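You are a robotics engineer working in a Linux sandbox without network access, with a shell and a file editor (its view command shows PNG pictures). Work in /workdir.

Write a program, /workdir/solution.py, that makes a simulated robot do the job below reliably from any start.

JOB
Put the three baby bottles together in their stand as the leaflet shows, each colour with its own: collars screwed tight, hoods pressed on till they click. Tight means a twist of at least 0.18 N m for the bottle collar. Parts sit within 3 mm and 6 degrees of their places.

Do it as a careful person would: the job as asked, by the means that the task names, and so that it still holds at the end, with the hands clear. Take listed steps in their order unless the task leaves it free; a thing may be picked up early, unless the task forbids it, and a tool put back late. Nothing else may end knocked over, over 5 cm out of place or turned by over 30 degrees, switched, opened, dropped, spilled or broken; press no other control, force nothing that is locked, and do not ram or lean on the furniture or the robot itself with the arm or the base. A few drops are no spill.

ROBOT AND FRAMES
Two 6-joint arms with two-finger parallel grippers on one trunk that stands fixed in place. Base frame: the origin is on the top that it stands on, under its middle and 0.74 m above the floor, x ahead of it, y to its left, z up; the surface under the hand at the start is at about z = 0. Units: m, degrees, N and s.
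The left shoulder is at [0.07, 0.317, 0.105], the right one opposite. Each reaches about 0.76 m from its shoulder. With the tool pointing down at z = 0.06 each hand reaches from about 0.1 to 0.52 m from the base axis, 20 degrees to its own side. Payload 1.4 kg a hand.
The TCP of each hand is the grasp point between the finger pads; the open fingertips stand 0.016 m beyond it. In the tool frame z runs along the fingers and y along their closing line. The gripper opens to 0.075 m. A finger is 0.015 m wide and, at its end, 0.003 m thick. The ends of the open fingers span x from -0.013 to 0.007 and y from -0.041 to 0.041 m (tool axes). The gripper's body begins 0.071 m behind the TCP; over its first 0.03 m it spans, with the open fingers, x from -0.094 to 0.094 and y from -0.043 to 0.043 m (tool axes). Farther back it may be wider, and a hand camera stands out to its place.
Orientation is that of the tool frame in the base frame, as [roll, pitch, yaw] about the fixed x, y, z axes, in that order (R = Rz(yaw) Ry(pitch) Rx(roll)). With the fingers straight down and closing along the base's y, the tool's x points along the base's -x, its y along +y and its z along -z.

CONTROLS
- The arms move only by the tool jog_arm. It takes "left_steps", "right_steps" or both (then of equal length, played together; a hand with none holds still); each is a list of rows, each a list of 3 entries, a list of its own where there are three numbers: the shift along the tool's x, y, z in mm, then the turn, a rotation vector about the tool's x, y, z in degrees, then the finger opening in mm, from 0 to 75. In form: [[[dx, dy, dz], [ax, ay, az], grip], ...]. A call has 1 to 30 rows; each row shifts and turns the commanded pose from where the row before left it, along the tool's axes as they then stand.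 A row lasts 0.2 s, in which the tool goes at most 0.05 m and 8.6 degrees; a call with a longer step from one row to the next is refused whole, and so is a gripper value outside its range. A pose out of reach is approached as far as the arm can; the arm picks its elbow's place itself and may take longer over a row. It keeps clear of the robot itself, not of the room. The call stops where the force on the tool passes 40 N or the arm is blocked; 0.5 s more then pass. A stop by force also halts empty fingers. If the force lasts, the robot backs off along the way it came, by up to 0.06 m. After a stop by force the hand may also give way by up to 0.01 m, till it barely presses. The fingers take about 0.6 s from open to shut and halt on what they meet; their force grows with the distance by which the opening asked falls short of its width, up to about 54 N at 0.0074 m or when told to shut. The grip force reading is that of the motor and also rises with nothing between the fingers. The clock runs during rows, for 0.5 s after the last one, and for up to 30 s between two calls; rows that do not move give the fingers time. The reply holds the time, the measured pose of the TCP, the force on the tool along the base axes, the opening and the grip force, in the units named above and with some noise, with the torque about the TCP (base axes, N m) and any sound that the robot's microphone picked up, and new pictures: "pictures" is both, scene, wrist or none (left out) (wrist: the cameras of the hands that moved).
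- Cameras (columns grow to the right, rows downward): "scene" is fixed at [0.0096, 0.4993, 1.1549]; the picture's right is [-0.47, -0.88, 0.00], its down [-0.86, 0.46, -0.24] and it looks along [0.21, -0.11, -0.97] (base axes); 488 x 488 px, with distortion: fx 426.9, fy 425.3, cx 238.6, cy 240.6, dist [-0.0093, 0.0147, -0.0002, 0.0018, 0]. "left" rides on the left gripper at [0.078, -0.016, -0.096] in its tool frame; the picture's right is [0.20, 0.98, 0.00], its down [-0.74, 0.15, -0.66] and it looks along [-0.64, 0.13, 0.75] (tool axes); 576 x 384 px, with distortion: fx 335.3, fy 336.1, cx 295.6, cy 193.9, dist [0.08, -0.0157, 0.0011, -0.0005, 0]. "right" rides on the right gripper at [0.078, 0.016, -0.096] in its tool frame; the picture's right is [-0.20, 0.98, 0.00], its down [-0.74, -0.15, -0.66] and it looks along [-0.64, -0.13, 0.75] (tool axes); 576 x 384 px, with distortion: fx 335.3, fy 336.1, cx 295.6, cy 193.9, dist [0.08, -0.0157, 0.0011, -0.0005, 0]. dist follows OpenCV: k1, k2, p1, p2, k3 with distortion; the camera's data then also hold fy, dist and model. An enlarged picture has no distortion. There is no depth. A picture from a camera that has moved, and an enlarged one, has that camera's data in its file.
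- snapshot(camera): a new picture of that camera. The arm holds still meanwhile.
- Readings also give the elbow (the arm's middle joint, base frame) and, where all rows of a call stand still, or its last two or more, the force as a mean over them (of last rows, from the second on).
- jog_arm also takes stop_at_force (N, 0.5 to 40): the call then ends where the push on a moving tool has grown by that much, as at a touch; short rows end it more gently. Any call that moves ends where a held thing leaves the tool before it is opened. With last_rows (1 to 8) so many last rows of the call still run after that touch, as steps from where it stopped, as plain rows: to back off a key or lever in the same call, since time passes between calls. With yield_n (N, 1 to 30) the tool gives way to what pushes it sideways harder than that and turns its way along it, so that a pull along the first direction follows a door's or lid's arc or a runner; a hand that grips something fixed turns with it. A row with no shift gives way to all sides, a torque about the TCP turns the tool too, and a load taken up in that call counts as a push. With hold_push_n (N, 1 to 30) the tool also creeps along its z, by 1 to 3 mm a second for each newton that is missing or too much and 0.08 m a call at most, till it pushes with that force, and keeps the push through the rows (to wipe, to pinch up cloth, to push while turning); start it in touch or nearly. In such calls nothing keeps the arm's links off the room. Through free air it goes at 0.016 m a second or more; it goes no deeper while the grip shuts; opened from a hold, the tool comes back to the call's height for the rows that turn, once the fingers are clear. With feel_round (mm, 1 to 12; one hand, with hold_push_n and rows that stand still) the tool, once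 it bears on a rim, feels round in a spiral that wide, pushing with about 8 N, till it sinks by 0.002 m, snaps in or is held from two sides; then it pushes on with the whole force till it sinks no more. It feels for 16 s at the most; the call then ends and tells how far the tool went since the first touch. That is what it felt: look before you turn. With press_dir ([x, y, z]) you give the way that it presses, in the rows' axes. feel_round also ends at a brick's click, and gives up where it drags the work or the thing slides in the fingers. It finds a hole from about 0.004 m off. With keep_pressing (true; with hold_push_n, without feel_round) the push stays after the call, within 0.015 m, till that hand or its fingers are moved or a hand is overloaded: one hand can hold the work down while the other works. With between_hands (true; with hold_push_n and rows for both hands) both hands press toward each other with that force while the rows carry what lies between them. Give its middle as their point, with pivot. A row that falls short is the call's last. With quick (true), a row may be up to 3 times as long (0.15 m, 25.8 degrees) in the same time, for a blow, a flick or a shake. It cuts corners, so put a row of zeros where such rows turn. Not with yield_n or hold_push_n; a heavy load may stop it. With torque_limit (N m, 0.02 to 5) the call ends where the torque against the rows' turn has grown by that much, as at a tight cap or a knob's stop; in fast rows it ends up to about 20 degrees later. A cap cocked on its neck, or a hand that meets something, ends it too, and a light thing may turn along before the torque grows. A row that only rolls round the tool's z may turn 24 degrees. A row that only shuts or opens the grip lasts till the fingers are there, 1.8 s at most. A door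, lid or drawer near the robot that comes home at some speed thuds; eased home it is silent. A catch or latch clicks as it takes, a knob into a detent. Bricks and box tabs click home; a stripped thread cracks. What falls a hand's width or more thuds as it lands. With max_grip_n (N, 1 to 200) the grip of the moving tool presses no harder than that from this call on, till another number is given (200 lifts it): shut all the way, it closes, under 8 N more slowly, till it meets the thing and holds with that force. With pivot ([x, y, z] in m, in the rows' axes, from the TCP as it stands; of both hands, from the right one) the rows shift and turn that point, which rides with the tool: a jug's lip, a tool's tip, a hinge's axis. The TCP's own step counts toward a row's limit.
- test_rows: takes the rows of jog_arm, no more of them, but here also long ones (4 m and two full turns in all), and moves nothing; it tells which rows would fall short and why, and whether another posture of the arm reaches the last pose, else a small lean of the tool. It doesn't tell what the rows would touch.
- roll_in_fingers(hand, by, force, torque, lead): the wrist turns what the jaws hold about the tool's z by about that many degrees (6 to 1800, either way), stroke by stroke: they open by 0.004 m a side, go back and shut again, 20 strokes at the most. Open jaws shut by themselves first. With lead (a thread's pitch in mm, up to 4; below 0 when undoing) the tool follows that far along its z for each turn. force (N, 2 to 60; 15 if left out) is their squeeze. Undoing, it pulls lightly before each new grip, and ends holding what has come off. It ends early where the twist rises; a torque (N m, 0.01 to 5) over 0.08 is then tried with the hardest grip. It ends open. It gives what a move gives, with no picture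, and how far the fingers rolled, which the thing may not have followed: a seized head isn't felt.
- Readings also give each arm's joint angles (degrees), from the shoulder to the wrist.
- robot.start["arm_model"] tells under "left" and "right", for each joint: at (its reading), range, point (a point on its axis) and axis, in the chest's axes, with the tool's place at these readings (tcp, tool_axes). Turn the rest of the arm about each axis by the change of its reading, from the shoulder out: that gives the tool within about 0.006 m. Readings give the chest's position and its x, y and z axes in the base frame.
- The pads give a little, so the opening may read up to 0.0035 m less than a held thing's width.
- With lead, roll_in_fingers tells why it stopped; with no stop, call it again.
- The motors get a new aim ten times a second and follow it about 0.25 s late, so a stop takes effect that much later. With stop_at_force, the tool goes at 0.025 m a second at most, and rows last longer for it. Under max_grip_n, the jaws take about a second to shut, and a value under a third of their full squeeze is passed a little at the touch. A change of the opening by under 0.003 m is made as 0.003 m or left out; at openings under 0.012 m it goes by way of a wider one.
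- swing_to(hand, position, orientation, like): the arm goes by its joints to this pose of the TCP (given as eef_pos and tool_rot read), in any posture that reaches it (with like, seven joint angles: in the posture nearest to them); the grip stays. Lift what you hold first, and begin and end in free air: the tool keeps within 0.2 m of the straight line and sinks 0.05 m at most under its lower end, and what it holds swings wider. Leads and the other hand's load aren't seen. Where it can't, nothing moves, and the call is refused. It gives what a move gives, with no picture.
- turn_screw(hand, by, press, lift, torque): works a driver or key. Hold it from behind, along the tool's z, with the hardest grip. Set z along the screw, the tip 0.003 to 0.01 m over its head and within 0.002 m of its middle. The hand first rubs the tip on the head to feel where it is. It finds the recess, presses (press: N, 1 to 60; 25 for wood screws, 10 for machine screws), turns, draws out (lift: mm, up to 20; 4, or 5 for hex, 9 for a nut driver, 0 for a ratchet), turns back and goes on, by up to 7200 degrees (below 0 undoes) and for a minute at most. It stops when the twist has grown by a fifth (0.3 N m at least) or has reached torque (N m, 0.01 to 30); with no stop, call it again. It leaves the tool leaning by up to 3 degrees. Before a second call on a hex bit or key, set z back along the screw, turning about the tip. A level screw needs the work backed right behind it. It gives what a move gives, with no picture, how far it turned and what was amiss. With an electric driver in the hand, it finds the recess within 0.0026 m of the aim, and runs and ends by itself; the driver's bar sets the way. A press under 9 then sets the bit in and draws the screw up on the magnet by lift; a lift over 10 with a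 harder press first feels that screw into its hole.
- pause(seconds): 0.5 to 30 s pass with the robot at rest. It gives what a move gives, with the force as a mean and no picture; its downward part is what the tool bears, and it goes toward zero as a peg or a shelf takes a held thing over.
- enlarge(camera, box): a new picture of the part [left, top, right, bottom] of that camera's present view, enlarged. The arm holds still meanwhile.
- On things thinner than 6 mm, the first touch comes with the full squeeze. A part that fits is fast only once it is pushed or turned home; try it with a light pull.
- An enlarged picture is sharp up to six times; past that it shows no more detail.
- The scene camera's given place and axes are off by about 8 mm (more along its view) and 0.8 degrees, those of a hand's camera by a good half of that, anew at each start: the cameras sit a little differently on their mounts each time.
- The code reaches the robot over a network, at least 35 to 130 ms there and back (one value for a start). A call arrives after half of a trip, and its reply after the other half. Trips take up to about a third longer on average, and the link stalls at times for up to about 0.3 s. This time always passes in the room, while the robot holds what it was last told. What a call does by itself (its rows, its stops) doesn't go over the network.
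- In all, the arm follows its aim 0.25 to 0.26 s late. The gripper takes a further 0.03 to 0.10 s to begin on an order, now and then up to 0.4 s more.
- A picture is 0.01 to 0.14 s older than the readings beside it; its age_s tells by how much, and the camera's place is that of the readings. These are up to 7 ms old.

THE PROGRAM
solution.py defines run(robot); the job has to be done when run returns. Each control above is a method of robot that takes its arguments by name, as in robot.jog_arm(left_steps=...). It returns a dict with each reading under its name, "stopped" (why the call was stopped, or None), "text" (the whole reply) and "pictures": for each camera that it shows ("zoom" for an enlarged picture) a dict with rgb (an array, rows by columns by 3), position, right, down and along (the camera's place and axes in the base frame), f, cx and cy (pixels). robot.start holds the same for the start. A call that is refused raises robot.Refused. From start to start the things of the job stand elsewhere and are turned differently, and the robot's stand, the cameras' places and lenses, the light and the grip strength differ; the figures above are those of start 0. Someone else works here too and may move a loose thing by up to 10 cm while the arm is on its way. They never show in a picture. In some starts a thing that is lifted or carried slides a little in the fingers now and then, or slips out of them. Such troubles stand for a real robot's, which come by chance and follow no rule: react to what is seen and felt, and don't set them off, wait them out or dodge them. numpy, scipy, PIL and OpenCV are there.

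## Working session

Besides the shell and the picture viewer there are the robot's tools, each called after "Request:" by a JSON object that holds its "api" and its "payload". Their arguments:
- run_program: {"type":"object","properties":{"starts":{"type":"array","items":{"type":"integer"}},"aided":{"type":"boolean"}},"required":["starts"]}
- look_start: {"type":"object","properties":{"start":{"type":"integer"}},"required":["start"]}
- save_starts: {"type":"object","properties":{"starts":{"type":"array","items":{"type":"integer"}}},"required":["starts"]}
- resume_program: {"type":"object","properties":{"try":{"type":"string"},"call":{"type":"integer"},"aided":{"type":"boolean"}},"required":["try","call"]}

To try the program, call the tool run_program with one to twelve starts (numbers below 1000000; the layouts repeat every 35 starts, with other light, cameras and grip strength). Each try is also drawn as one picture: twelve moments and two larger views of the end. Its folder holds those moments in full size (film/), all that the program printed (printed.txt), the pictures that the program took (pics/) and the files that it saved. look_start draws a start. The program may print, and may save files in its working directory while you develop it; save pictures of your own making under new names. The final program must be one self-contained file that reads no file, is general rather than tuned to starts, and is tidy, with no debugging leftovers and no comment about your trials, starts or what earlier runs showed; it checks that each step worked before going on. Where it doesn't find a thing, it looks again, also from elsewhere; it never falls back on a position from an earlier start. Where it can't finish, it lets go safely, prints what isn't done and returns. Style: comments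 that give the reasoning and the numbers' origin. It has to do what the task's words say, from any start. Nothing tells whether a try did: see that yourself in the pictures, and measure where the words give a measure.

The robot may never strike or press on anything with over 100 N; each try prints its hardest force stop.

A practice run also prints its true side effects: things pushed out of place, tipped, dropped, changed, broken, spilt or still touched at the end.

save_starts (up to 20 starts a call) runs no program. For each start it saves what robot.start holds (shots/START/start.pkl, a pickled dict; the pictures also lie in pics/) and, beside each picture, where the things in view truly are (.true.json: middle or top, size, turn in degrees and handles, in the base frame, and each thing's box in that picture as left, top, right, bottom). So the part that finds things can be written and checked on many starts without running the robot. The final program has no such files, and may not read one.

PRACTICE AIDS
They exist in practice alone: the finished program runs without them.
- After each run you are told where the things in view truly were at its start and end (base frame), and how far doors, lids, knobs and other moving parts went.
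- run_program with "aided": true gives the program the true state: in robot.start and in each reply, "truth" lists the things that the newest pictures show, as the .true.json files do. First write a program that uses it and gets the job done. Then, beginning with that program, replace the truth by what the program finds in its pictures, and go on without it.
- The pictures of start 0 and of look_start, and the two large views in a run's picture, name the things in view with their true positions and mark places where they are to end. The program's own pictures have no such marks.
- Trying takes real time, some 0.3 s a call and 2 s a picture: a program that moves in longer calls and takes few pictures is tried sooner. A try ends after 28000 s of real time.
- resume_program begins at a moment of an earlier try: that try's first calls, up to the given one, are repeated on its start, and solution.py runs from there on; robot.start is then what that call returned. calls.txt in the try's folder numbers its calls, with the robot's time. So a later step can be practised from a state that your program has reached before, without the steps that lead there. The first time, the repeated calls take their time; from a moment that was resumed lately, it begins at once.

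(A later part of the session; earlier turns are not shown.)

```bash
cd /workdir; cat src/45_arm.py src/47_hold.py src/50_job.py
```

```text
# ------------------------------------------------------------------------------ driving an arm

# From pressing a fingertip on the table: the motors' stiffness (N m/rad), and how far friction
# alone may leave each of them short of its aim.
STIFFNESS = np.array([350, 350, 350, 20, 12, 10])
STICKING = rad([.3, .4, .4, 1, .5, .5])


class Arm:
    """One arm. Poses and postures are the true ones, that is the readings put right by `faults`."""

    def __init__(self, robot, side):
        self.robot, self.side = robot, side
        self.faults = np.zeros(len(FAULT_SPREAD))
        self.slack = np.zeros(6)                    # which flank of its play each joint rests on
        self.grip, self.load, self.heard, self.wood = .075, None, "", None
        self.read(robot.start)
        self.aim = self.motors.copy()               # the posture that the motors were last given
        p, R = forward(BASE[side], self.motors)
        place, axes = camera_pose(robot.start["pictures"][side])
        self.mount = R.T @ (place - p), R.T @ axes

    def read(self, reply):
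        self.reply = reply
        self.heard += str(reply.get("heard") or "")
        j = self.reading("joint angles")
        self.motors = rad([j[0], j[1], j[3], j[4], j[5] - 90, j[6]])
        if self.side == "left":
            self.motors *= [-1, 1, 1, 1, -1, -1]
        self.refine(self.reading("eef_pos"), Rotation.from_euler("xyz", rad(self.reading("tool_rot"))).as_matrix())
        self.opening = float(self.reading("opening"))

    def refine(self, p, R):
        """Poses are given more finely than the joint angles are."""
        fine = inverse(BASE[self.side], p, R)
        if abs(fine - self.motors).max() < .03:
            self.motors = fine

    def reading(self, name):
        return np.array(self.reply[f"{self.side}_{name}"])

    def posture(self):
        return self.motors + joint_error(self.motors, self.slack, self.faults)

    def foot(self, faults=None):
        return BASE[self.side] + (self.faults if faults is None else faults)[..., FOOT]

    def pose(self):
        return forward(self.foot(), self.posture())

    def camera(self, faults=None):
        """The camera's true place and axes on the tool."""
        faults = self.faults if faults is None else faults
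        return self.mount[0] + faults[..., MOUNT_SHIFT], turn(faults[..., MOUNT_TURN]) @ self.mount[1]

    def snapshot(self):
        picture = self.robot.snapshot(camera=self.side)["pictures"][self.side]
        place, axes = camera_pose(picture)          # the wrist may have crept on since the last reading
        R = axes @ self.mount[1].T
        self.refine(place - R @ self.mount[0], R)
        return picture

    def motors_for(self, q):
        return q - joint_error(q - self.faults[OFFSET], 0, self.faults)

    def leeway(self, q):
        """How far (rad) each posture of a stack is from the ends of the joints; -1 if there is none."""
        m = q - self.faults[OFFSET]
        room = np.minimum(m - LOWEST[self.side], HIGHEST[self.side] - m)
        room[..., 2] = np.minimum(room[..., 2], m[..., 2] - FOREARM_BEND - rad(12))     # arm stretched
        return np.nan_to_num(room.min(-1), nan=-1)

    def balls(self):
        return hand_balls(self.side, max(self.opening, self.grip), self.load)

    def play(self, aims, rest=2, **options):
        """Send the motors through these postures; True if nothing stopped them."""
        aims = np.array([self.aim, *aims])
        aims = np.concatenate([aims] + rest * [aims[-1:]])
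        p, R = forward(0, aims)
        back = R[:-1].swapaxes(1, 2)
        rows = [[shift.tolist(), angle.tolist(), 1000 * self.grip] for shift, angle in
                zip(1000 * apply(back, np.diff(p, axis=0)), deg(turn_of(back @ R[1:])))]
        before = self.motors
        for first in range(0, len(rows), 30):
            self.read(self.robot.jog_arm(**{f"{self.side}_steps": rows[first:first + 30]}, **options))
            if self.reply["stopped"]:
                break
        stopped = bool(self.reply["stopped"])
        # A joint rests on the flank that its last sizeable move pushed it to.
        way = np.array([before] if stopped else [before, *aims[1:]])
        for j in range(6):
            far = np.nonzero(abs(way[:, j] - self.motors[j]) > rad(1))[0]
            moved = self.motors[j] - way[far[-1] if len(far) else 0, j]
            self.slack[j] = np.clip(self.slack[j] - moved / rad(.2), -1, 1)
        self.aim = self.motors.copy() if stopped else aims[-1]
        return not stopped

    def follow(self, corners):
        """Go through true postures in free air, each joint straight from one to the next."""
        aims = [self.aim]
        for q in corners:
            aims += list(steps_between(aims[-1], self.motors_for(q), .046, rad(8)))
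        # Half steps at both ends keep the start and the stop soft.
        if len(aims) > 3:
            aims = [aims[0], .6 * aims[0] + .4 * aims[1], *aims[1:-1], .3 * aims[-2] + .7 * aims[-1], aims[-1]]
        if not self.play(aims[1:]):
            raise Trouble(f"the {self.side} arm was {self.reply['stopped']}")
        # Rows are steps from an aim that no reading tells. More lag than friction explains is a wrong idea of it.
        self.aim = self.motors + np.clip(self.aim - self.motors, -2 * STICKING, 2 * STICKING)

    def slide(self, p, R, step=.015, **options):
        """Move straight to a pose, `step` in each row; True if nothing stopped it."""
        p0, R0 = self.pose()
        w = turn_of(R @ R0.T)
        t = np.linspace(0, 1, int(max(norm(p - p0) / step, norm(w) / min(6 * step, .12))) + 2)[1:, None]
        q = inverse(self.foot(), p0 + t * (p - p0), turn(t * w) @ R0)
        if self.leeway(q).min() < -.02:
            raise Trouble(f"the {self.side} arm does not reach")
        # The motors' lag behind their aim is carried along, or the tool would swerve by as much.
        lag = self.aim - self.motors_for(self.posture())
        return self.play(self.motors_for(q) + lag + t * (np.clip(lag, -STICKING, STICKING) - lag), **options)

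    def trim(self, p, R, within=.0007, tries=3):
        """Friction leaves the tool short of its aim: aim beyond by what is missing."""
        goal = inverse(self.foot(), p, R)
        for _ in range(tries):
            now, R_now = self.pose()
            if norm(now - p) < within and norm(turn_of(R_now.T @ R)) < 20 * within or np.isnan(goal).any():
                break
            lag = self.aim - self.motors + np.clip(.9 * (goal - self.posture()), -.025, .025)
            self.play([self.motors + np.clip(lag, -3 * STICKING - .01, 3 * STICKING + .01)], rest=1)

    def yielding(self, q, point, force):
        """How far the joints give in these postures while a point on the tool pushes down. Aiming
        beyond by just that makes the push upright; a deeper aim alone would push along the hand."""
        p, R = forward(self.foot(), q)
        return -force * jacobian(self.foot(), q, p + R @ point)[..., 2] / STIFFNESS

    def set_grip(self, opening, force=200):
        self.grip = opening
        self.play([], max_grip_n=force)


# ------------------------------------------------------------------------------ ways to hold a part
# A grip is the part's pose in tool axes. The jaws close across its axis, which passes between the
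# pads at `height` and is leant against the tool by some angle: at 0 the tool comes straight from
# above, at positive leans its camera hangs low beside the part and sees it from the side.

Handling = namedtuple("Handling", "width height force leans best seat clear entry drop")
# width, height: of the gripped place (m). force: of the grip (N), gentle on rubber and thin plastic.
# leans, best: the leans (degrees) at which the part is put in its seat, and the one preferred.
# seat: its foot's height over the ring's or bottle's. Over that seat: the height at which it clears
# what stands there, at which it enters its close fit, and at which it is let go (below 0: pushed).
HANDLING = {"bottle": Handling(.052, .068, 20, (10, 60), 25, .001, .036, .022, -.002),
            "vent": Handling(.0368, .075, 15, (-70, 70), 35, .0405, .078, .014, .005),
            "teat": Handling(.0124, .031, 8, (10, 50), 25, .1195, .018, .004, 0),
            "collar": Handling(.052, .0135, 30, (10, 45), 25, .1045, .059, .0175, -.002),
            "hood": Handling(.0516, .028, 20, (10, 50), 25, .118, .046, .007, -.003)}
PADS = np.array([-.002, 0, .007])                   # the middle of the fingers' flat ends
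SPARE = .017                                        # the jaws open this much wider than the part
LIFT = .05                                          # parts are neared and lifted over this height
AZIMUTHS = rad(np.arange(0, 360, 10))
FEASIBLE = .15                                      # see `ease`: 1.5 degrees of joint, 2 mm of space


def grip_on(part, lean, height=None, pads=PADS):
    axis = about(1, rad(lean)) @ -UP
    return Thing(part.kind, part.colour, pads - (height or HANDLING[part.kind].height) * axis, axis)


def lean_of(grip):
    return deg(np.arctan2(-grip.axis[0], -grip.axis[2]))


def tool_for(grip, place, axis, R):
    """The tool's pose, turned as little from R as may be, that has the gripped part at this pose."""
    R = swing(R @ grip.axis, axis) @ R
    return place - R @ grip.place, R


def upward(R):
    """The nearest way to straight up that leaves a part midway between open jaws."""
    return unit(UP - R[..., 1] * R[..., 2:, 1])


def ease(arm, room, grip, places, axes, rise, opening=None):
    """How easily the hand has this grip on a part at these poses, and `rise` above them, for each
    turn round the part's axis: 1 with 10 degrees of each joint and 15 mm of space to spare, 0 with
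    none. Returns that and the tool's axes."""
    R = frame(axes)[:, None] @ about(2, AZIMUTHS) @ swing(grip.axis, UP)
    p = places[:, None] - R @ grip.place
    postures = [inverse(arm.foot(), p + lift * upward(R), R) for lift in (0, rise)]
    score = np.minimum(*map(arm.leeway, postures)) / rad(10)
    score = np.minimum(score, (.5 - abs(R[..., 2, 1])) / .1)        # jaws within 30 degrees of level
    opening = HANDLING[grip.kind].width + SPARE if opening is None else opening
    for q, load in zip(postures, (None, grip)):
        possible = score > FEASIBLE
        if possible.any():
            gaps = room.gap_at(arm.foot(), q[possible], hand_balls(arm.side, opening, load if rise > .02 else None))
            score[possible] = np.minimum(score[possible], gaps / .015)
    # Among easy ones, the roomier is taken, with level jaws and a straight wrist.
    liking = .05 * np.minimum(score, 2) - .3 * abs(R[..., 2, 1]) - .1 * abs(np.nan_to_num(postures[0][..., 4]))
    return np.minimum(score, 1) * (1 + liking), R


def lookouts(arm):
    """Postures, drawn at random, in which the camera looks down past raised fingers."""
    q = CHANCE.uniform(rad([-110, -35, 50, 25, -55, -110]), rad([110, 55, 135, 82, 55, 110]), (60000, 6))
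    p, R = forward(arm.foot(), q)
    eye, looking = p + R @ arm.mount[0], R @ arm.mount[1][:, 2]
    return q[(looking[:, 2] < -.45) & (p[:, 2] > .16) & (eye[:, 2] > .19) & (eye[:, 2] < .38)][:2500]


# ------------------------------------------------------------------------------ looking about

PARKED = {"left": rad([75, -25, 105, 80, 0, 0]), "right": rad([-75, -25, 105, 80, 0, 0])}     # folded, facing out


class Scout:
    """Moves the arms through the room and keeps the picture of it up to date."""

    def __init__(self, robot):
        self.arms = [Arm(robot, side) for side in SIDES]
        self.world, self.table = World(self.arms), Table()
        self.lookouts = {arm: lookouts(arm) for arm in self.arms}
        self.open_view = {arm: View(arm, robot.start["pictures"][arm.side]) for arm in self.arms}
        self.busy, self.eyes, self.stacks = None, [], {}
        # Till the survey knows better, a standing bottle may be anywhere and the walls are near.
        self.pegs, self.leaflet, self.wall, self.floor = [], (.45, -1, 1), -.6, .125
        self.area = np.stack(np.meshgrid(np.arange(.02, .64, .04), np.arange(-.84, .9, .04), [.02]), -1).reshape(-1, 3)

    def room(self, arm, but=()):
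        """The room as this arm finds it, with the other one parked."""
        other = self.arms[arm is self.arms[0]]
        joints, tip = chain(other.foot(), PARKED[other.side])[0], forward(other.foot(), PARKED[other.side])[0]
        rods = [(0 * UP, UP, .045), (joints[0], joints[1] + .03 * UP, .075), (joints[4], tip, .1)]
        rods += [(a, b, .055) for a, b in zip(joints[1:4], joints[2:5])]
        rods += [(np.r_[peg, 0], np.r_[peg, PEG_TOP], PEG_RADIUS + .002) for peg in self.pegs]
        things = [t for t in self.world.things if not t.holder and t not in but]
        return Room(things, rods, self.leaflet, self.wall, self.floor)

    def park(self):
        if self.busy:
            self.busy.follow(route(self.busy, PARKED[self.busy.side], self.room(self.busy)))
        self.busy = None

    def go(self, arm, q):
        if arm is not self.busy:
            self.park()
        self.busy = arm
        arm.follow(route(arm, q, self.room(arm)))

    def look(self, arm):
        covered = [part for stack in self.stacks.values() for part in stack[2:-1]]
        return self.world.study(View(arm, arm.snapshot()).developed(), covered)

    def face(self, arms, points, need, thing=None):
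        """Bring a camera to where it shows the most of the points, each counted by its need, and from
        another side than the last looks. Returns that arm; the need of what it shows is cut."""
        choices = []
        for arm in arms:
            q, view, room = self.lookouts[arm], self.open_view[arm], self.room(arm, [thing])
            (p, R), (place, axes) = forward(arm.foot(), q), arm.camera()
            eyes = p + R @ place
            rays = np.float32(points[need > .01]) - np.float32(eyes[:, None])
            local = rays @ np.float32(R @ axes)
            clearing = cv2.distanceTransform(np.uint8(~view.finger_mask()), cv2.DIST_L2, 0)
            shows = ramp(sample(clearing, view.pixel(local)) * local[..., 2] / view.f, .012, .05 if thing else .035)
            shows *= ramp(-norm(rays, axis=-1), -.55, -.15 if thing else -.3)
            gain = shows @ need[need > .01] / (1 + .08 * norm(q - arm.posture(), axis=1)) * (1 if arm is self.busy else .6)
            for eye in self.eyes[-8:]:
                gain *= .3 + .7 * ramp(norm(eyes - eye, axis=1), .03, .14)
            if thing:                               # neither end on nor grazing
                slant = deg(np.arccos(abs(unit(rays[:, 0]) @ thing.axis)))
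                gain *= ramp(slant, 5, 35) * ramp(-unit(rays[:, 0])[:, 2], .2, .6)
            best = np.argsort(-gain * (arm.leeway(q) > .03))[:400]
            best = best[room.gap_at(arm.foot(), q[best], hand_balls(arm.side, .075)) > .03]
            if thing and len(best):
                sight = eyes[best, None] + rays[best] * np.linspace(.3, .92, 12)[:, None]
                gain[best] *= .3 + .7 * ramp(room.gap(sight, 0), .005, .025)
            choices += [(gain[i], arm, q[i], eyes[i], shows[i]) for i in best]
        for _, arm, q, eye, shows in sorted(choices, key=lambda choice: -choice[0])[:1]:
            self.eyes.append(eye)
            arm.grip = .075
            self.go(arm, q)
            need[need > .01] *= 1 - .6 * shows
            return arm
        raise Trouble("no place to look from")

    def inspect(self, thing, arm=None):
        arm = arm or min(self.arms, key=lambda a: norm(thing.place - a.foot()) - .08 * (a is self.busy))
        return self.look(self.face([arm], thing.middle()[None], np.ones(1), thing))

    def best(self, colour, kind):
        """The loose things of a sort, the surest first."""
        things = [t for t in self.world.things if (t.colour, t.kind) == (colour, kind) and not t.seated]
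        return sorted(things, key=lambda t: -min(t.credit, 1.3 * SURE) - t.best)

    def survey(self):
        """Calibrate both arms, and find the stand, the parts and what else is in the way."""
        for arm in self.arms:
            # The wrist is near the end of its range, so the hand leans outward as it rises.
            (p, R), pitch_axis = arm.pose(), chain(0, arm.posture())[1][1]
            arm.slide(p + (.2 - p[2]) * UP, turn(rad(-22) * pitch_axis) @ R, .03)
            arm.follow([PARKED[arm.side]])
        views, (x, y, _) = [], self.area.T
        for arm in self.arms:
            need, own = 1. * (x > .15) * (x < .52) * (abs(y - arm.foot()[1] / 3) < .33), []
            while len(own) < 6:
                own.append(View(arm, self.face([arm], self.area, need).snapshot()))
            arm.wood = wood_tint(own)
            self.world.learn_mount(own)
            for view in own:
                self.world.study(view.developed())
            views += own

        def sweep(need, enough, most):
            for _ in range(most):
                if enough():
                    break
                doubtful = [t.middle() for t in self.world.things if t.credit < SURE]
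                points, needs = np.array([*self.area, *doubtful]), np.r_[need, [6] * len(doubtful)]
                arm = self.face(self.arms, points, needs)
                views.append(View(arm, arm.snapshot()))
                self.world.study(views[-1].developed())
                need[:] = np.maximum(needs[:len(need)], .02 * (need > 0))

        rings = {(colour, "ring") for colour in COLOURS}
        sweep(1. * (x > .15) * (abs(y) < .45), lambda: not rings & self.world.missing(), 20)
        if rings & self.world.missing():
            raise Trouble("the stand was not found")
        self.stacks = {colour: self.best(colour, "ring")[:1] for colour in COLOURS}
        for ring, in self.stacks.values():
            ring.seated = True
        # The boards lie on either side of the stand, the leaflet behind it, a wall beyond the right board.
        middle = np.mean([ring.place[1] for ring, in self.stacks.values()])
        self.wall, self.leaflet = min(middle - .75, -.6), (.45, middle - .225, middle + .225)
        self.area = self.area[abs(y - middle - .02) < .58]
        need = 1. * (norm(self.area[:, None] - list(BASE.values()), axis=-1).min(1) > .09)
        sweep(need, lambda: (need > .45).mean() < .04 and not self.world.missing(), 45)
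        for view in views:
            self.table.add(view.developed())
        self.leaflet = (self.table.leaflet_foot(middle) - .004, *self.leaflet[1:])
        self.pegs, self.floor = self.table.pegs(self.world.things, self.leaflet), BOARD
        for thing in [t for t in self.world.things if t.credit < SURE and (t.colour, t.kind) not in self.world.missing()]:
            if not thing.seated:
                self.world.remove(thing)

    def find(self, colour, kind, skip=0):
        """A loose part of this sort, just seen from near by. One that is gone is sought where it
        was first, and then all over the table."""
        need = np.full(len(self.area), .05)
        for _ in range(30):
            parts = self.best(colour, kind)
            if not parts:
                for place in self.world.last_seen.pop((colour, kind), []):
                    need += np.exp(-norm(self.area[:, :2] - place[:2], axis=1) ** 2 / .12 ** 2)
                need /= need.max()
                self.look(self.face(self.arms, self.area, need))
                continue
            part = parts[skip % len(parts)]
            score = self.inspect(part).get(part)
            if score is None:
                part.credit -= .15
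            unsure = kind == "bottle" and part.axis[2] < .5 and part.sense < .15
            if score and part in self.world.things and part.credit > SURE and not unsure:
                return part
        raise Trouble(f"no {colour} {kind} found")
```

```bash
cd /workdir; cat src/60_job.py
```

```text
# ------------------------------------------------------------------------------ the job

# The leaflet's order. A stack is a ring and what stands in it.
PARTS = ("bottle", "vent", "teat", "collar", "hood")
PITCH, TIGHT = .003, .0975                          # the thread's pitch, and the tight collar's foot over the bottle's


def seat_of(stack, kind):
    """Where the foot of a part belongs. The parts of a stack are tied in the filter, so the top
    one, which was seen last, tells as well as any."""
    base = stack[kind != "bottle"]
    return np.r_[stack[-1].place[:2], base.place[2] + HANDLING[kind].seat]


class Job(Scout):
    def __init__(self, robot):
        super().__init__(robot)
        self.fast = set()                           # collars that are tight and hoods that have clicked

    # -------------------------------------------------------------------------- choosing grips

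    def seating(self, arm, grip, stack):
        """The ease of putting a part in its seat with this grip, and the tool's axes for it."""
        how, lean = HANDLING[grip.kind], lean_of(grip)
        if not how.leans[0] - 8 < lean < how.leans[1] + 8:
            return 0, None
        score, R = ease(arm, self.room(arm, stack), grip, (seat_of(stack, grip.kind) + how.drop * UP)[None],
                        UP[None], how.clear - how.drop)
        return score.max() * (1 - abs(abs(lean) - how.best) / 200), R[0, score.argmax()]

    def relays(self, part, stack):
        """Poses on bare wood in which the part could be put down to be gripped anew, and how
        easily it would get to its seat from each."""
        spots = np.array([np.r_[spot, 0] for spot in self.table.spots(.06 if part.kind in ("bottle", "vent") else .04)])
        others = np.array([t.middle() for t in self.world.things if t is not part and not t.holder])
        reach = norm(spots[:, None] - list(BASE.values()), axis=-1).min(1)
        spots = spots[(reach > .17) & (reach < .5) & (spots[:, 0] > .14) & (spots[:, 0] < self.leaflet[0] - .08)
                      & (spots[:, 1] > self.wall + .2) & (norm(spots[:, None, :2] - others[:, :2], axis=-1).min(1) > .1)]
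        if not len(spots):
            raise Trouble("no free place on the table")
        chosen = [spots[norm(spots - stack[0].place, axis=1).argmin()]]
        while len(chosen) < min(len(spots), 12):    # spread out, but near the stand for choice
            apart = norm(spots[:, None] - chosen, axis=-1).min(1)
            chosen.append(spots[np.argmax(apart / (.15 + norm(spots - stack[0].place, axis=1)) ** 2)])
        poses = [Thing(part.kind, part.colour, 0 * UP, axis) for axis in resting_axes(part.kind, part.axis[2] < -.5)
                 if axis[2] > .99 and part.kind != "vent" or abs(axis[2]) < .5]
        places = np.array([spot - pose.middle() * [1, 1, 0] - pose.lowest()[2] * UP for spot in chosen for pose in poses])
        axes = np.array([pose.axis for pose in poses] * len(chosen))
        # From a pose that leads nowhere it is at least within easy reach for another change of grip.
        onward = .14 - .1 * norm(places - [.3, stack[0].place[1], 0], axis=1) + .02 * axes[:, 2]
        for arm in self.arms:
            for grip in (grip_on(part, lean) for lean in range(-65, 66, 10)):
                final = self.seating(arm, grip, stack)[0]
                if final > FEASIBLE:
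                    score = ease(arm, self.room(arm, [part]), grip, places, axes, LIFT)[0].max(1)
                    onward = np.maximum(onward, np.minimum(score, final))
        return places, axes, onward

    def relay(self, arm, grip, part, relays):
        """The best of these poses for a grip: its worth, place, axis and the tool's axes."""
        places, axes, onward = relays
        score, R = ease(arm, self.room(arm, [part]), grip, places, axes, LIFT)
        worth = np.minimum(score, onward[:, None] + .1 * score * onward[:, None]) * (score > FEASIBLE)
        i, j = np.unravel_index(worth.argmax(), worth.shape)
        return worth[i, j], places[i], axes[i], R[i, j]

    def choose_grip(self, part, stack):
        """The arm, grip and tool's axes that take the part to its seat, or else to a relay."""
        picks = []
        for arm in self.arms:
            room = self.room(arm, [part])
            for lean in range(-135, 140, 5):
                grip = grip_on(part, lean, .045 if part.kind == "bottle" and abs(lean) > 95 else None)
                score, R = ease(arm, room, grip, part.place[None], part.axis[None], LIFT)
                if score.max() > FEASIBLE:
                    picks.append((score.max(), arm, grip, R[0, score.argmax()]))
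        if not picks:
            raise Trouble(f"no grip on the {part}")

        def both(first, second):
            return min(first, second) + .1 * (first + second) * (second > 0)

        worths = [both(score, self.seating(arm, grip, stack)[0]) for score, arm, grip, _ in picks]
        if max(worths) < .5:
            relays = self.relays(part, stack)
            for i in np.argsort([-pick[0] for pick in picks])[:14]:
                score, arm, grip, _ = picks[i]
                worths[i] = max(worths[i] * (worths[i] > FEASIBLE + .05), .6 * both(score, self.relay(arm, grip, part, relays)[0]))
        if max(worths) <= 0:
            raise Trouble(f"no way to bring the {part}")
        return picks[np.argmax(worths)][1:]

    # -------------------------------------------------------------------------- picking and placing

    def hover(self, arm, p, R, rise, extra=.02):
        """Go to `rise` above a pose, or somewhat higher if the arm reaches."""
        q = inverse(arm.foot(), p + np.linspace(rise, rise + extra, 5)[:, None] * upward(R), R)
        good = (arm.leeway(q) > .05) & (self.room(arm).gap_at(arm.foot(), np.nan_to_num(q), arm.balls()) > .005)
        if arm.leeway(q[:1]) < 0:
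            raise Trouble(f"the {arm.side} arm does not reach")
        self.go(arm, q[np.nonzero(good)[0].max(initial=0)])

    def lift(self, arm, rise):
        """Rise by as much of this as the arm can."""
        p, R = arm.pose()
        lifts = np.arange(.005, rise + .001, .005)
        reached = np.cumprod(arm.leeway(inverse(arm.foot(), p + lifts[:, None] * upward(R), R)) > 0).sum()
        if reached and not arm.slide(p + lifts[reached - 1] * upward(R), R):
            raise Trouble(f"the {arm.side} arm was {arm.reply['stopped']}")

    def holds(self, arm, kind):
        # The pads give by up to 3.5 mm, and the rubber of a teat by as much again.
        return -.0075 < arm.opening - HANDLING[kind].width < .004

    def pick(self, arm, part, grip, R):
        how = HANDLING[part.kind]
        arm.grip = how.width + SPARE
        self.hover(arm, *tool_for(grip, part.place, part.axis, R), LIFT)
        for _ in range(3):
            before = part.middle()
            if self.look(arm).get(part) == 0 or part not in self.world.things:
                raise Trouble(f"the {part} is no longer where it was")
            if norm(part.middle() - before) < .005:
                break
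        p, R = tool_for(grip, part.place, part.axis, R)
        arm.slide(p + (LIFT - .01) * upward(R), R, rest=0)
        if not arm.slide(p, R, .012, stop_at_force=14) and norm(arm.pose()[0] - p) > .004:
            raise Trouble(f"the hand met something on its way to the {part}")
        arm.trim(p, R, .001, 2)
        arm.set_grip(0, how.force)
        if not self.holds(arm, part.kind):
            raise Trouble(f"the grip on the {part} failed at {1000 * arm.opening:.0f} mm")
        # The jaws have centred it and turned it square to themselves.
        held = part.within(*arm.pose())
        axis = unit(held.axis * [1, 0, 1])
        held.place, held.axis = held.at(how.height) * [1, 0, 1] - how.height * axis, axis
        self.world.renew(part, held, np.array([.002, .001, .002]), rad(4), arm)
        arm.load = part
        self.lift(arm, LIFT + .02)
        self.watch(arm)

    def watch(self, arm, stack=()):
        """Look at the held part, which may have slid in the fingers, and at the stack below it."""
        part = arm.load
        for shift, tilt in ((.0007, 1.2), (.005, 10)):
            if not self.holds(arm, part.kind):
                raise Trouble(f"the {part} has slipped")
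            self.world.shake([part], np.array([shift, shift / 3, shift]), rad(tilt))
            shown = self.look(arm)
            if shown.get(part) != 0:
                break
        scores = [shown.get(thing) for thing in stack]
        if 0 in scores and not any(scores):
            raise Trouble(f"the {stack[-1]} is no longer where it was")

    def let_go(self, arm, pose, rise):
        part, arm.load = arm.load, None
        self.world.renew(part, Thing(part.kind, part.colour, *pose), .003, rad(6))
        part.credit, part.best, part.sense = 1.9 * SURE, 0, .15
        arm.set_grip(HANDLING[part.kind].width + SPARE)
        self.lift(arm, rise)

    def set_down(self, arm, stack):
        part = arm.load
        worth, place, axis, R = self.relay(arm, part, part, self.relays(part, stack))
        if worth <= 0:
            raise Trouble(f"no place to put the {part} down")
        self.hover(arm, *tool_for(part, place, axis, R), LIFT)
        self.watch(arm)
        p, R = tool_for(part, place, axis, R)
        arm.slide(p + .012 * UP, R, rest=1)
        arm.trim(p + .012 * UP, R, .0015, 2)
        arm.slide(p - .002 * UP, R, .004, stop_at_force=8)
        p, R = arm.pose()
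        self.let_go(arm, (p + R @ part.place, R @ part.axis), LIFT + .02)
        self.look(arm)

    def put(self, arm, stack, R):
        """Lower the held part into its seat, steering by pictures that show both."""
        part, how = arm.load, HANDLING[arm.load.kind]

        def pose(rise):
            return tool_for(part, seat_of(stack, part.kind) + rise * UP, UP, R)

        def line_up(rise, within):
            for _ in range(4):
                self.watch(arm, stack)
                p, R_now = arm.pose()
                off = p + R_now @ part.place - seat_of(stack, part.kind) - rise * UP
                if norm(off[:2]) < within and abs(off[2]) < .003 and angle_between(R_now @ part.axis, UP) < rad(2):
                    break
                if norm(off) > .004:
                    arm.slide(*pose(rise), rest=1)
                arm.trim(*pose(rise), .7 * within)

        self.hover(arm, *pose(0), how.clear)
        line_up(how.clear, .002)
        for _ in range(3):
            arm.slide(*pose(how.entry + .004), .01, rest=1)
            arm.trim(*pose(how.entry + .004))
            line_up(how.entry + .004, .0009)
            arm.slide(*pose(how.drop), .004, stop_at_force=9)
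            p, R_now = arm.pose()
            short = (p + R_now @ part.place - seat_of(stack, part.kind))[2] - max(how.drop, 0)
            if short < .004:
                break
            print(f"the {part} caught {1000 * short:.0f} mm above its seat")
            self.world.shake(stack[1:] or stack, np.array([.001, .001, 0]) * (len(stack) > 1))
            self.lift(arm, how.entry + .006 - short)
        else:
            raise Trouble(f"the {part} does not go in")
        self.let_go(arm, (seat_of(stack, part.kind), UP), max(how.clear, LIFT) + .015)

    def sits(self, arm, part, stack, height, sunk=.003):
        """Whether the part is upright on the stack's axis, with its foot this high over the base's."""
        base = stack[part.kind != "bottle"]
        if len(stack) > 1:
            self.world.shake([t for t in stack[1:] if t is not part], np.array([.0008, .0008, 0]))
        for attempt in range(4):
            shown = self.inspect(part, arm) if attempt else self.look(arm)
            if part not in self.world.things:
                return False
            if shown.get(part) == 0:
                self.world.shake([part], .004, rad(8))
            elif shown.get(part):
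                off = part.middle() - base.at(height + MIDDLE[part.kind])
                # The task allows 3 mm and 6 degrees; a single look has to show it well within that.
                misfit = max(norm(off[:2]) / .003, abs(off[2]) / sunk, angle_between(part.axis, UP) / rad(6))
                if misfit < (.65 if attempt == 0 else 1):
                    return True
                if attempt > 1:
                    break
        return False

    def add_part(self, stack):
        """Fetch the stack's next part. If it has to be gripped anew, this only takes it one stage on."""
        kind = PARTS[len(stack) - 1]
        colour = {"vent": "blue", "teat": "beige"}.get(kind, stack[0].colour)
        if not (self.busy and self.busy.load):
            part = self.find(colour, kind, self.failures[stack[0].colour, len(stack)])
            arm, grip, R = self.choose_grip(part, stack)
            self.pick(arm, part, grip, R)
        arm, part = self.busy, self.busy.load
        score, R = self.seating(arm, part, stack)
        if score < FEASIBLE or self.regrip:
            self.regrip = False
            return self.set_down(arm, stack)
        arm.heard = ""
        self.put(arm, stack, R)
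        height = HANDLING[kind].seat
        # A hood rests a little high till it is pressed.
        if not self.sits(arm, part, stack, height + .002 * (kind == "hood"), .004 if kind == "hood" else .003):
            raise Trouble(f"the {part} does not sit in its place")
        self.world.tie(part, stack[kind != "bottle"], height, [.001, .001, .003 if kind in ("collar", "hood") else .0004], rad(.7))
        part.seated = True
        stack.append(part)
        if kind == "hood" and "snap" in arm.heard:
            self.fast.add(part)
        print(f"{part} placed")

    # -------------------------------------------------------------------------- screwing and pressing

    def choose_stroke(self, stack):
        """The arm and grip with the widest free swing round the collar: also the azimuths of its
        start and end, and one between them at which the hand can come down."""
        collar, choices = stack[-1], []
        places = stack[1].place + np.outer([HANDLING["collar"].seat, TIGHT], UP)
        for arm in self.arms:
            room = self.room(arm, stack)
            for lean in range(10, 45, 5):
                grip = grip_on(collar, lean)
                free = ease(arm, room, grip, places, np.array([UP, UP]), 0, .075)[0].min(0) > .35
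                way_in = ease(arm, room, grip, places[:1], UP[None], LIFT, .075)[0][0]
                for i in np.nonzero(free & (way_in > FEASIBLE))[0]:
                    ahead, back = (np.cumprod(np.roll(free, -i)[::way][way > 0:]).sum() for way in (1, -1))
                    ahead, back = min(ahead, 8), min(back, 8)
                    choices.append((ahead + back + 4 * way_in[i] - lean / 10 + 2 * (arm is self.busy),
                                    arm, grip, AZIMUTHS[i] + rad(10) * np.array([ahead, 0, -back])))
        if not choices:
            raise Trouble(f"no room to turn the {collar}")
        return max(choices, key=lambda choice: choice[0])[1:]

    def screw(self, stack):
        """Turn the collar on in strokes. The bottle spins freely in its ring and is held only by the
        friction under its foot, about 0.02 N m for each newton of push: so the push is the clutch."""
        bottle, collar = stack[1], stack[-1]
        arm, grip, (start, way_in, end) = self.choose_stroke(stack)

        def poses(a, b):
            R = about(2, np.linspace(a, b, int(abs(b - a) / rad(7)) + 2)[1:]) @ swing(grip.axis, UP)
            return collar.place - R @ grip.place, R

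        def pose(a):
            return [x[-1] for x in poses(a, a)]

        def swing_round(a, b):
            if not arm.play(arm.motors_for(inverse(arm.foot(), *poses(a, b))), rest=1):
                raise Trouble(f"the hand met something beside the {collar}")

        arm.grip = .075
        self.hover(arm, *pose(way_in), LIFT, .01)
        self.look(arm)
        arm.slide(*pose(way_in), .012)
        azimuth, turned, since_down, stops = way_in, 0, 0, 0
        while True:
            swing_round(azimuth, start)
            azimuth = start
            arm.trim(*pose(start), .001, 2)
            self.world.shake([collar], np.array([0, 0, .001]))
            self.world.shake(stack[1:], np.array([.0005, .0005, 0]))
            self.look(arm)
            high = collar.place[2] - bottle.place[2] - TIGHT
            since_down *= high < .0015
            print(f"  turned {deg(turned):.0f} high {1000 * high:.1f} stops {stops}")
            if high < .0015 and (stops >= 2 or since_down > rad(400)) or turned > rad(1800) or stops >= 5:
                break
            arm.trim(*pose(start), .001, 2)
            arm.set_grip(0, 32)
            if not self.holds(arm, "collar"):
                raise Trouble(f"the grip on the {collar} failed")
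            p, R = poses(start, end)
            p[:, 2] = arm.pose()[0][2] - np.linspace(0, PITCH * (start - end) / (2 * np.pi), len(p))
            q = np.array([arm.posture(), *inverse(arm.foot(), p, R)])
            pushing = arm.motors_for(q) + arm.yielding(q, PADS, 18)
            arm.play([(arm.aim + pushing[0]) / 2, pushing[0]], rest=1)
            print("  push", arm.reading("ft_force"), arm.reading("ft_torque"))
            through = arm.play(pushing[1:], rest=1, torque_limit=.25)
            print("  end ", arm.reading("ft_force"), arm.reading("ft_torque"), arm.reply["stopped"], arm.heard)
            R_now = arm.pose()[1]
            stroke = max(-turn_of(R_now @ pose(start)[1].T)[2], 0)
            azimuth, turned, since_down, stops = start - stroke, turned + stroke, since_down + stroke, 0 if through else stops + 1
            if through:
                arm.play([arm.motors_for(q[-1])], rest=0)
            arm.set_grip(.075)
        swing_round(azimuth, way_in)
        self.lift(arm, LIFT + .015)
        if high >= .0015:
            raise Trouble(f"the {collar} does not screw down")
        self.fast.add(collar)
        print(f"{collar} tight")

    def press(self, stack):
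        """Press the hood on with shut fingertips, so that no hard grip has to carry the push."""
        hood, tip, choices = stack[-1], np.array([.005, 0, .016]), []
        for arm in self.arms:
            for lean in range(15, 50, 5):
                grip = grip_on(hood, lean, .0466, tip)
                score, R = ease(arm, self.room(arm, stack), grip, hood.place[None], UP[None], .015, 0)
                choices.append((score.max() - lean / 200 + .2 * (arm is self.busy), arm, grip, R[0, score.argmax()]))
        _, arm, grip, R = max(choices, key=lambda choice: choice[0])
        self.hover(arm, *tool_for(grip, hood.place, UP, R), .015, .01)
        self.look(arm)
        arm.set_grip(0, 10)
        p, R = tool_for(grip, hood.place, UP, R)
        arm.slide(p + .004 * UP, R, .008, rest=1)
        arm.trim(p + .004 * UP, R, .001, 2)
        arm.slide(p - .001 * UP, R, .004)
        arm.heard, lag = "", arm.aim - arm.motors
        for force in (7, 13, 19, 25, 30, 34):       # push fits take 5 to about 25 N
            q = inverse(arm.foot(), np.r_[p[:2], arm.pose()[0][2]], R)
            through = arm.play([arm.motors_for(q) + arm.yielding(q, tip, force)], rest=3)
            print("  press", force, arm.reading("ft_force"), (1000 * (arm.pose()[0] - p)).round(1), arm.heard)
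            if "snap" in arm.heard or not through:
                break
        arm.play([arm.motors_for(q)], rest=0)
        self.lift(arm, .025)
        arm.set_grip(.075)
        self.world.shake([hood], np.array([.0005, .0005, .002]))
        if "snap" not in arm.heard:
            raise Trouble(f"the {hood} did not click")
        self.fast.add(hood)
        print(f"{hood} clicked")

    # -------------------------------------------------------------------------- the whole

    def recover(self):
        """After any trouble: note a lost part, open an empty hand and get it out of the thick."""
        arm = self.busy
        if not arm:
            return
        arm.play([arm.motors])
        if arm.load and not self.holds(arm, arm.load.kind):
            self.world.dropped.add((arm.load.colour, arm.load.kind))
            self.world.lose(arm.load)
            arm.load = None
        if not arm.load and arm.grip == 0:
            arm.set_grip(min(arm.opening + SPARE, .075))
        if self.room(arm).gap_at(arm.foot(), arm.posture()[None], arm.balls()) < .02:
            self.lift(arm, LIFT)

    def assemble(self):
        self.failures, self.regrip = Counter(), False
        while True:
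            jobs = []
            for colour, stack in self.stacks.items():
                loose = stack[-1].kind in ("collar", "hood") and stack[-1] not in self.fast
                stage = len(stack) - .5 * loose
                if stage < 6 and self.failures[colour, stage] < 8:
                    held = self.busy and self.busy.load and self.serving == colour
                    jobs.append((not held, stage, self.failures[colour, stage], colour))
            if not jobs:
                return
            _, stage, _, self.serving = min(jobs)
            stack = self.stacks[self.serving]
            try:
                {4.5: self.screw, 5.5: self.press}.get(stage, self.add_part)(stack)
                self.failures[self.serving, stage] += stack[-1] not in self.fast and len(stack) == stage
            except Trouble as trouble:
                print(f"trouble: {trouble}")
                self.failures[self.serving, stage] += 1
                self.regrip = bool(self.busy and self.busy.load) and self.failures[self.serving, stage] % 2 == 0
                try:
                    self.recover()
                except Trouble as trouble:
                    print(f"trouble: {trouble}")


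def run(robot):
    job = Job(robot)
    try:
        job.survey()
        job.assemble()
        job.park()
    except Trouble as trouble:
        print(f"given up: {trouble}")
```

```bash
cd /workdir; cat dev/wrap.py dev/mk.py dev/ed.py dev/sv.py dev/base.py; ls runs
```

```text
"dev wrapper: logs calls, sightings and truth comparisons"
import os,sys,time,traceback,pickle,builtins
import numpy as np
from base import Log
HALF=dict(bottle=.055,vent=.0415,teat=.0185,collar=.0135,hood=.0235,ring=.0115)
def instrument(S,r,out,keep=None):
    np.set_printoptions(precision=2,suppress=True,linewidth=220)
    import cv2; cv2.setNumThreads(1)
    G={}
    def w(*a): out.write(f'[{r.n} {r.last["time_s"]:.0f}s] '+' '.join(map(str,a))+'\n'); out.flush()
    def pr(*a):
        w(*a)
        if str(a[0]).startswith(('trouble','given','not done')): builtins.print(r.n,*a)
    S.print=pr
    def truth(t):
        p=t.carried(*t.holder.pose()) if t.holder else t; c=p.at(HALF[t.kind])
        o=[x for x in r.last.get('truth',[]) if x['name'].split()[-1]==t.kind]
        if not o: return ''
        x=min(o,key=lambda x:S.norm(x['centre']-c)); e=(c-x['centre'])*1000
        return f' e({e[0]:.1f},{e[1]:.1f},{e[2]:.1f}) t{S.deg(np.arccos(p.axis[2])):.0f}/{x.get("tilt",0)}' if S.norm(e)<60 else ''
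    fit=S.fit; track=S.World.track; study=S.World.study
    def fit_(view,guess,cov,others=()):
        s=fit(view,guess,cov,others); G.setdefault('fits',[]).append((guess,s,others)); return s
    def track_(self,view,thing):
        G['fits']=[]; s=track(self,view,thing); G['seen'].append((thing,s,*G['fits'][0])); return s
    def study_(self,view,*a):
        G['seen']=[]; before=list(self.things); shown=study(self,view,*a); f=sys._getframe(1); names=[]
        while f and len(names)<4 and f.f_code.co_name not in('assemble','run'): names.append(f.f_code.co_name); f=f.f_back
        w('  look',view.arm.side[0],'<'.join(names[1:]),' '.join(f'{t.colour[0]}{t.kind[0]}{"*"*bool(t.holder)}{s.score*100:.0f}/{s.share*10:.0f}{"" if sc else "!" if sc==0 else "?"}'+(truth(t) if (t.holder or t is G.get("part") or t is G.get("top")) and t in self.things else '') for t,sc,g,s,o in G['seen'] if s and s.share>.25),
          *[f'+{t}{t.middle()}' for t in self.things if t not in before],*[f'-{t}' for t in before if t not in self.things])
        if keep: keep(r.n,view,G['seen'],self)
        return shown
    S.fit=fit_; S.World.track=track_; S.World.study=study_
    def trace(name,fn):
        f=getattr(S.Job,name)
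        def g(self,*a,**k):
            t=time.process_time(); G['job']=self; fn(self,a,None); x=f(self,*a,**k); fn(self,a,(x,time.process_time()-t)); return x
        setattr(S.Job,name,g)
    def cg(s,a,x):
        G['part']=a[0]; G['top']=a[1][-1]
        if x: (arm,grip,R),t=x; w('grip',a[0],a[0].middle(),'axis',a[0].axis,arm.side,'lean',round(S.lean_of(grip)),'q',S.deg(S.inverse(arm.foot(),*S.tool_for(grip,a[0].place,a[0].axis,R))).round(),f'{t:.1f}s')
    trace('choose_grip',cg)
    trace('put',lambda s,a,x: x or w('put',a[0].load,'lean',round(S.lean_of(a[0].load)),'open',a[0].opening,'q',S.deg(S.inverse(a[0].foot(),*S.tool_for(a[0].load,S.seat_of(a[1],a[0].load.kind),S.UP,a[2]))).round()))
    trace('set_down',lambda s,a,x: x or w('set_down',a[0].load))
    def lg(s,a,x):
        if not x: p,R=a[0].pose(); l=a[0].load; w('let_go off',(p+R@l.place-a[1][0])*1000,'F',a[0].reading('ft_force'),(a[0].reply['stopped'] or '')[:50])
    trace('let_go',lg)
    def st(s,a,x):
        if x: base=a[2][a[1].kind!='bottle']; w('sits',x[0],(a[1].middle()-base.at(a[3]+S.MIDDLE[a[1].kind]))*1000,'tilt',round(S.deg(np.arccos(a[1].axis[2])),1))
    trace('sits',st)
    def cs(s,a,x):
        G['part']=a[0][-1]
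        if x: w('stroke',x[0][0].side,round(S.lean_of(x[0][1])),S.deg(x[0][2]))
    trace('choose_stroke',cs)
    trace('survey',lambda s,a,x: x and w('survey',f'{x[1]:.0f}s cpu','leaflet',np.array(s.leaflet),'pegs',np.array(s.pegs).ravel(),'missing',s.world.missing(),len(s.world.things)))
    return G
def run(S,robot):
    r=Log(robot); t0=time.time(); out=open('trace.txt','w'); G=instrument(S,r,out)
    try: S.run(r)
    except Exception: traceback.print_exc(file=out); traceback.print_exc(limit=-3,file=sys.stdout)
    j=G.get('job'); print('END',{c:len(s)-1 for c,s in j.stacks.items()},len(j.fast),'calls',r.n,'robot',round(r.last['time_s']),'wall',round(time.time()-t0),'cpu',round(time.process_time()))
import glob,sys,re
s=''.join(open(f).read() for f in sorted(glob.glob('/workdir/src/*.py')))
open('/workdir/dev/S.py','w').write(s)
if sys.argv[1:]==['dev']:
    open('/workdir/solution.py','w').write("import os\nos.environ['OMP_NUM_THREADS']=os.environ['OPENBLAS_NUM_THREADS']='1'\nSOURCE=r'''"+s+"'''\n"+'''import sys,types; sys.path.insert(0,'/workdir/dev')
import wrap
def run(robot):
    open('S.py','w').write(SOURCE); S=types.ModuleType('S'); exec(compile(SOURCE,'S.py','exec'),S.__dict__); wrap.run(S,robot)
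''')
if sys.argv[1:]==['final']: open('/workdir/solution.py','w').write(s)
def sub(f,a,b,n=1):
    f='/workdir/src/'+[x for x in __import__('os').listdir('/workdir/src') if x.startswith(str(f))][0]
    s=open(f).read(); assert a in s,(f,a); assert n==0 or s.count(a)==1,(f,a,s.count(a)); open(f,'w').write(s.replace(a,b))
def between(f,a,b,new):
    f='/workdir/src/'+[x for x in __import__('os').listdir('/workdir/src') if x.startswith(str(f))][0]
    s=open(f).read(); i=s.index(a); j=s.index(b,i) if b else len(s); open(f,'w').write(s[:i]+new+s[j:])
"offline survey harness"
import sys,os,glob,time,pickle; sys.path.insert(0,'/workdir/dev')
os.environ['OMP_NUM_THREADS']=os.environ['OPENBLAS_NUM_THREADS']='1'
import S
from S import *
from base import load,getpic
from mont import mont
cv2.setNumThreads(1)
np.set_printoptions(precision=2,suppress=True,linewidth=200)
HALF=dict(bottle=.055,vent=.0415,teat=.0185,collar=.0135,hood=.0235,ring=.0115)
class Fake:
    def __init__(s,start): s.start=start
    def jog_arm(s,**k): return s.next
    def snapshot(s,camera): return {'pictures':{camera:s.pic}}
def views_of(run):
    L=load(run); rob=Fake(L[0][3]); arms={k:Arm(rob,k) for k in SIDES}; V={k:[] for k in SIDES}; P={k:[] for k in SIDES}; T={}
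    for n,name,k,d in L:
        for t in d.get('truth',[]): T[(t['name'],tuple(t['centre']))]=t
        if name=='jog_arm':
            s='left' if 'left_steps' in k else 'right'; a=arms[s]; b=a.motors; a.read(d); a.slack=np.clip(a.slack-(a.motors-b)/rad(.2)*(abs(a.motors-b)>rad(1)),-1,1)
        if name=='snapshot' and k['camera']!='scene':
            a=arms[k['camera']]; rob.pic=getpic(d); p=a.snapshot(); V[a.side].append(View(a,p)); V[a.side][-1].n=n; P[a.side].append(p)
    for k in SIDES: arms[k].wood=wood_tint(V[k])
    return arms,V,truths(T.values())
def truths(T):
    out=[]
    for t in T:
        k=t['name'].split()[-1]; c=np.array(t['centre'])
        if k=='stand': out+=[('ring',c+.09*j*about(2,rad(t['yaw']))[:,0]+[0,0,.0035],0) for j in(-1,0,1)]
        elif k in HALF: out.append((k,c-[0,0,.0005*(k in('hood','collar','teat'))],t['tilt']))
    return out
def match(T,t):
    c=t.at(HALF[t.kind]); o=[x for x in T if x[0]==t.kind]
    x=min(o,key=lambda x:norm(x[1]-c)); return c-x[1],deg(np.arccos(t.axis[2]))-x[2]
def draw(view,items,z=2):
    im=cv2.resize(view.rgb[...,::-1],None,fx=z,fy=z,interpolation=cv2.INTER_CUBIC)
    for s,col,*oth in items:
        e=edges_of(view,s.thing,oth[0] if oth else [])
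        for u,k in zip(e.pixels,e.sorts): cv2.circle(im,tuple(np.round((u+.5)*z-.5).astype(int).tolist()),1 if z>1 and k==0 else 0,col,-1)
        u=view.pixel(s.thing.middle())*z; cv2.putText(im,f'{s.thing.kind[0]}{s.score:.2f}/{s.share:.1f}',(int(u[0])-30,int(u[1])-25*z),0,.5,col,1)
    return im
ALL=[(c,k) for c in KINDS for k in KINDS[c]]
import numpy as np, pickle, time, cv2
from scipy.spatial.transform import Rotation as Rot
rad=np.radians; deg=np.degrees
L1,L2,BEND,D4,R0,Z0=.264,.25226,rad(13.76),.074,.02,.105
TCP=np.array([.044,0,.1663])
BASE={'left':np.array([.06,.3,0]),'right':np.array([.06,-.3,0])}
LO={'right':rad([-148,-88,2,-88,-88,-118]),'left':rad([-173,-88,2,-88,-88,-118])}
HI={'right':rad([173,118,175,88,88,118]),'left':rad([148,118,175,88,88,118])}
def canon(side,j):
    q=np.array([j[0],j[1],j[3],j[4],j[5]-90,j[6]],float)
    if side=='left': q*= [-1,1,1,1,-1,-1]
    return rad(q)
def rx(a): c,s=np.cos(a),np.sin(a); return np.array([[1,0,0],[0,c,-s],[0,s,c]])
def ry(a): c,s=np.cos(a),np.sin(a); return np.array([[c,0,s],[0,1,0],[-s,0,c]])
def rz(a): c,s=np.cos(a),np.sin(a); return np.array([[c,-s,0],[s,c,0],[0,0,1]])
def fk(side,q):
    a=q[1];b=q[1]+q[2]-BEND;th=q[1]+q[2]+q[3]
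    r=R0+L1*np.sin(a)+L2*np.sin(b)+D4*np.sin(th); z=Z0+L1*np.cos(a)+L2*np.cos(b)+D4*np.cos(th)
    R=rz(q[0])@ry(th)@rx(q[4])@rz(q[5])
    return BASE[side]+[r*np.cos(q[0]),r*np.sin(q[0]),z]+R@TCP,R
def ik(side,p,R):
    W=p-R@TCP-BASE[side]; f=np.arctan2(W[1],W[0]); M=rz(-f)@R
    q5=-np.arcsin(np.clip(M[1,2],-1,1)); th=np.arctan2(M[0,2],M[2,2])%(2*np.pi); q6=np.arctan2(M[1,0],M[1,1])
    r=np.hypot(W[0],W[1])-R0-D4*np.sin(th); z=W[2]-Z0-D4*np.cos(th)
    c=(r*r+z*z-L1*L1-L2*L2)/(2*L1*L2)
    if abs(c)>1: return None
    e=np.arccos(c); q2=np.arctan2(r,z)-np.arctan2(L2*np.sin(e),L1+L2*c)
    q=np.array([f,q2,e+BEND,th-q2-e-BEND,q5,q6])
    if (q<LO[side]).any() or (q>HI[side]).any(): return None
    return q
def tool(az,tilt,roll=0):
    "tool leaning outward along azimuth az by tilt from straight down (deg)"
    return rz(rad(az))@ry(np.pi-rad(tilt))@rz(rad(roll))
def rv(R): return Rot.from_matrix(R).as_rotvec()
def ex(v): return Rot.from_rotvec(v).as_matrix()
class Log:
    def __init__(s,robot): s.robot=robot; s.start=robot.start; s.Refused=robot.Refused; s.n=0; s.f=open('log.pkl','wb'); s.put('start',{},robot.start); s.last=dict(robot.start)
    def put(s,name,k,r):
        d={a:b for a,b in r.items() if a!='pictures'}
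        d['pictures']={c:{a:(b if a!='rgb' else cv2.imencode('.png',b)[1]) for a,b in p.items()} for c,p in (r.get('pictures') or {}).items()}
        pickle.dump((s.n,name,k,d),s.f); s.f.flush()
    def __getattr__(s,name):
        def f(**k):
            s.n+=1; r=getattr(s.robot,name)(**k); s.put(name,k,r); s.last.update(r); return r
        return f
def load(run):
    out=[]; f=open(f'{run}/log.pkl','rb')
    while True:
        try: out.append(pickle.load(f))
        except EOFError: return out
class Arm:
    def __init__(s,robot,side): s.r=robot; s.side=side; s.grip=75; s.sync()
    def pose(s): return np.array(s.r.last[s.side+'_eef_pos']),Rot.from_euler('xyz',s.r.last[s.side+'_tool_rot'],degrees=True).as_matrix()
    def q(s): return canon(s.side,s.r.last[s.side+'_joint angles'])
    def sync(s): s.p,s.R=s.pose()
    def play(s,poses,still=0,**k):
        rows=[]
        for p,R in poses:
            rows.append([(1000*s.R.T@(p-s.p)).tolist(),deg(rv(s.R.T@R)).tolist(),s.grip]); s.p,s.R=p,R
        rows+=[[[0,0,0],[0,0,0],s.grip]]*still
        for i in range(0,len(rows),30):
            r=s.r.jog_arm(**{s.side+'_steps':rows[i:i+30]},**k)
            if r['stopped']: print('STOP',r['stopped']); s.sync(); break
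        return r
    def line(s,p,R=None,step=.03,ang=7,**k):
        R=s.R if R is None else R; p=np.array(p,float); w=rv(s.R.T@R)
        n=int(max(np.linalg.norm(p-s.p)/step,deg(np.linalg.norm(w))/ang))+1
        return s.play([(s.p+(p-s.p)*t,s.R@ex(w*t)) for t in np.arange(1,n+1)/n],**k)
    def joints(s,q,**k):
        q0=ik(s.side,s.p,s.R)
        if q0 is None: q0=s.q()
        n=1
        while True:
            P=[fk(s.side,q0+(q-q0)*t) for t in np.arange(n+1)/n]
            if all(np.linalg.norm(a[0]-b[0])<.04 and deg(np.linalg.norm(rv(a[1].T@b[1])))<7.5 for a,b in zip(P,P[1:])): break
            n+=1
        return s.play(P[1:],**k)
    def err(s):
        p,R=s.pose(); return (1000*(p-s.p)).round(1),deg(rv(R@s.R.T)).round(2)
CAM={'left':(np.array([.078,-.016,-.096]),np.array([[0.203, 0.979, 0.0], [-0.738, 0.153, -0.657], [-0.644, 0.133, 0.754]]).T),
     'right':(np.array([.078,.016,-.096]),np.array([[-0.203, 0.979, 0.0], [-0.738, -0.153, -0.657], [-0.644, -0.133, 0.754]]).T)}
def proj(pic,X):
    v=(np.atleast_2d(X)-pic['position'])@np.array([pic['right'],pic['down'],pic['along']]).T
    x=v[:,:2]/v[:,2:]
    if 'dist' in pic:
        r2=(x*x).sum(1,keepdims=True); x=x*(1+pic['dist'][0]*r2+pic['dist'][1]*r2*r2)
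    return x*pic['f']+[pic['cx'],pic['cy']]

def getpic(d,c=None):
    p=dict(d['pictures'][c] if c else list(d['pictures'].values())[0]); p['rgb']=cv2.imdecode(p['rgb'],1); return p
003_start0
004_start1
005_start1
006_start1
006_start2
006_start30
007_start1
008_start1
009_start1
010_start1
011_start1
012_start1
013_start1
014_start1
015_start1
016_start1
016_start106
016_start36
016_start71
017_start1015
017_start1016
017_start1017
017_start1018
017_start1019
017_start1020
017_start1021
017_start1022
017_start1023
017_start1024
017_start1025
017_start1026
cache17.pkl
st_a.pkl
st_b.pkl
st_c.pkl
st_d.pkl
st_e.pkl
st_f.pkl
st_g.pkl
st_h.pkl
st_i.pkl
st_j.pkl
st_k.pkl
st_l.pkl
st_m.pkl
st_n.pkl
st_o0.pkl
st_o1.pkl
st_o2.pkl
st_o3.pkl
st_p0.pkl
st_p1.pkl
st_p2.pkl
st_p3.pkl
st_q.pkl
st_r.pkl
st_s.pkl
st_t.pkl
st_u.pkl
```

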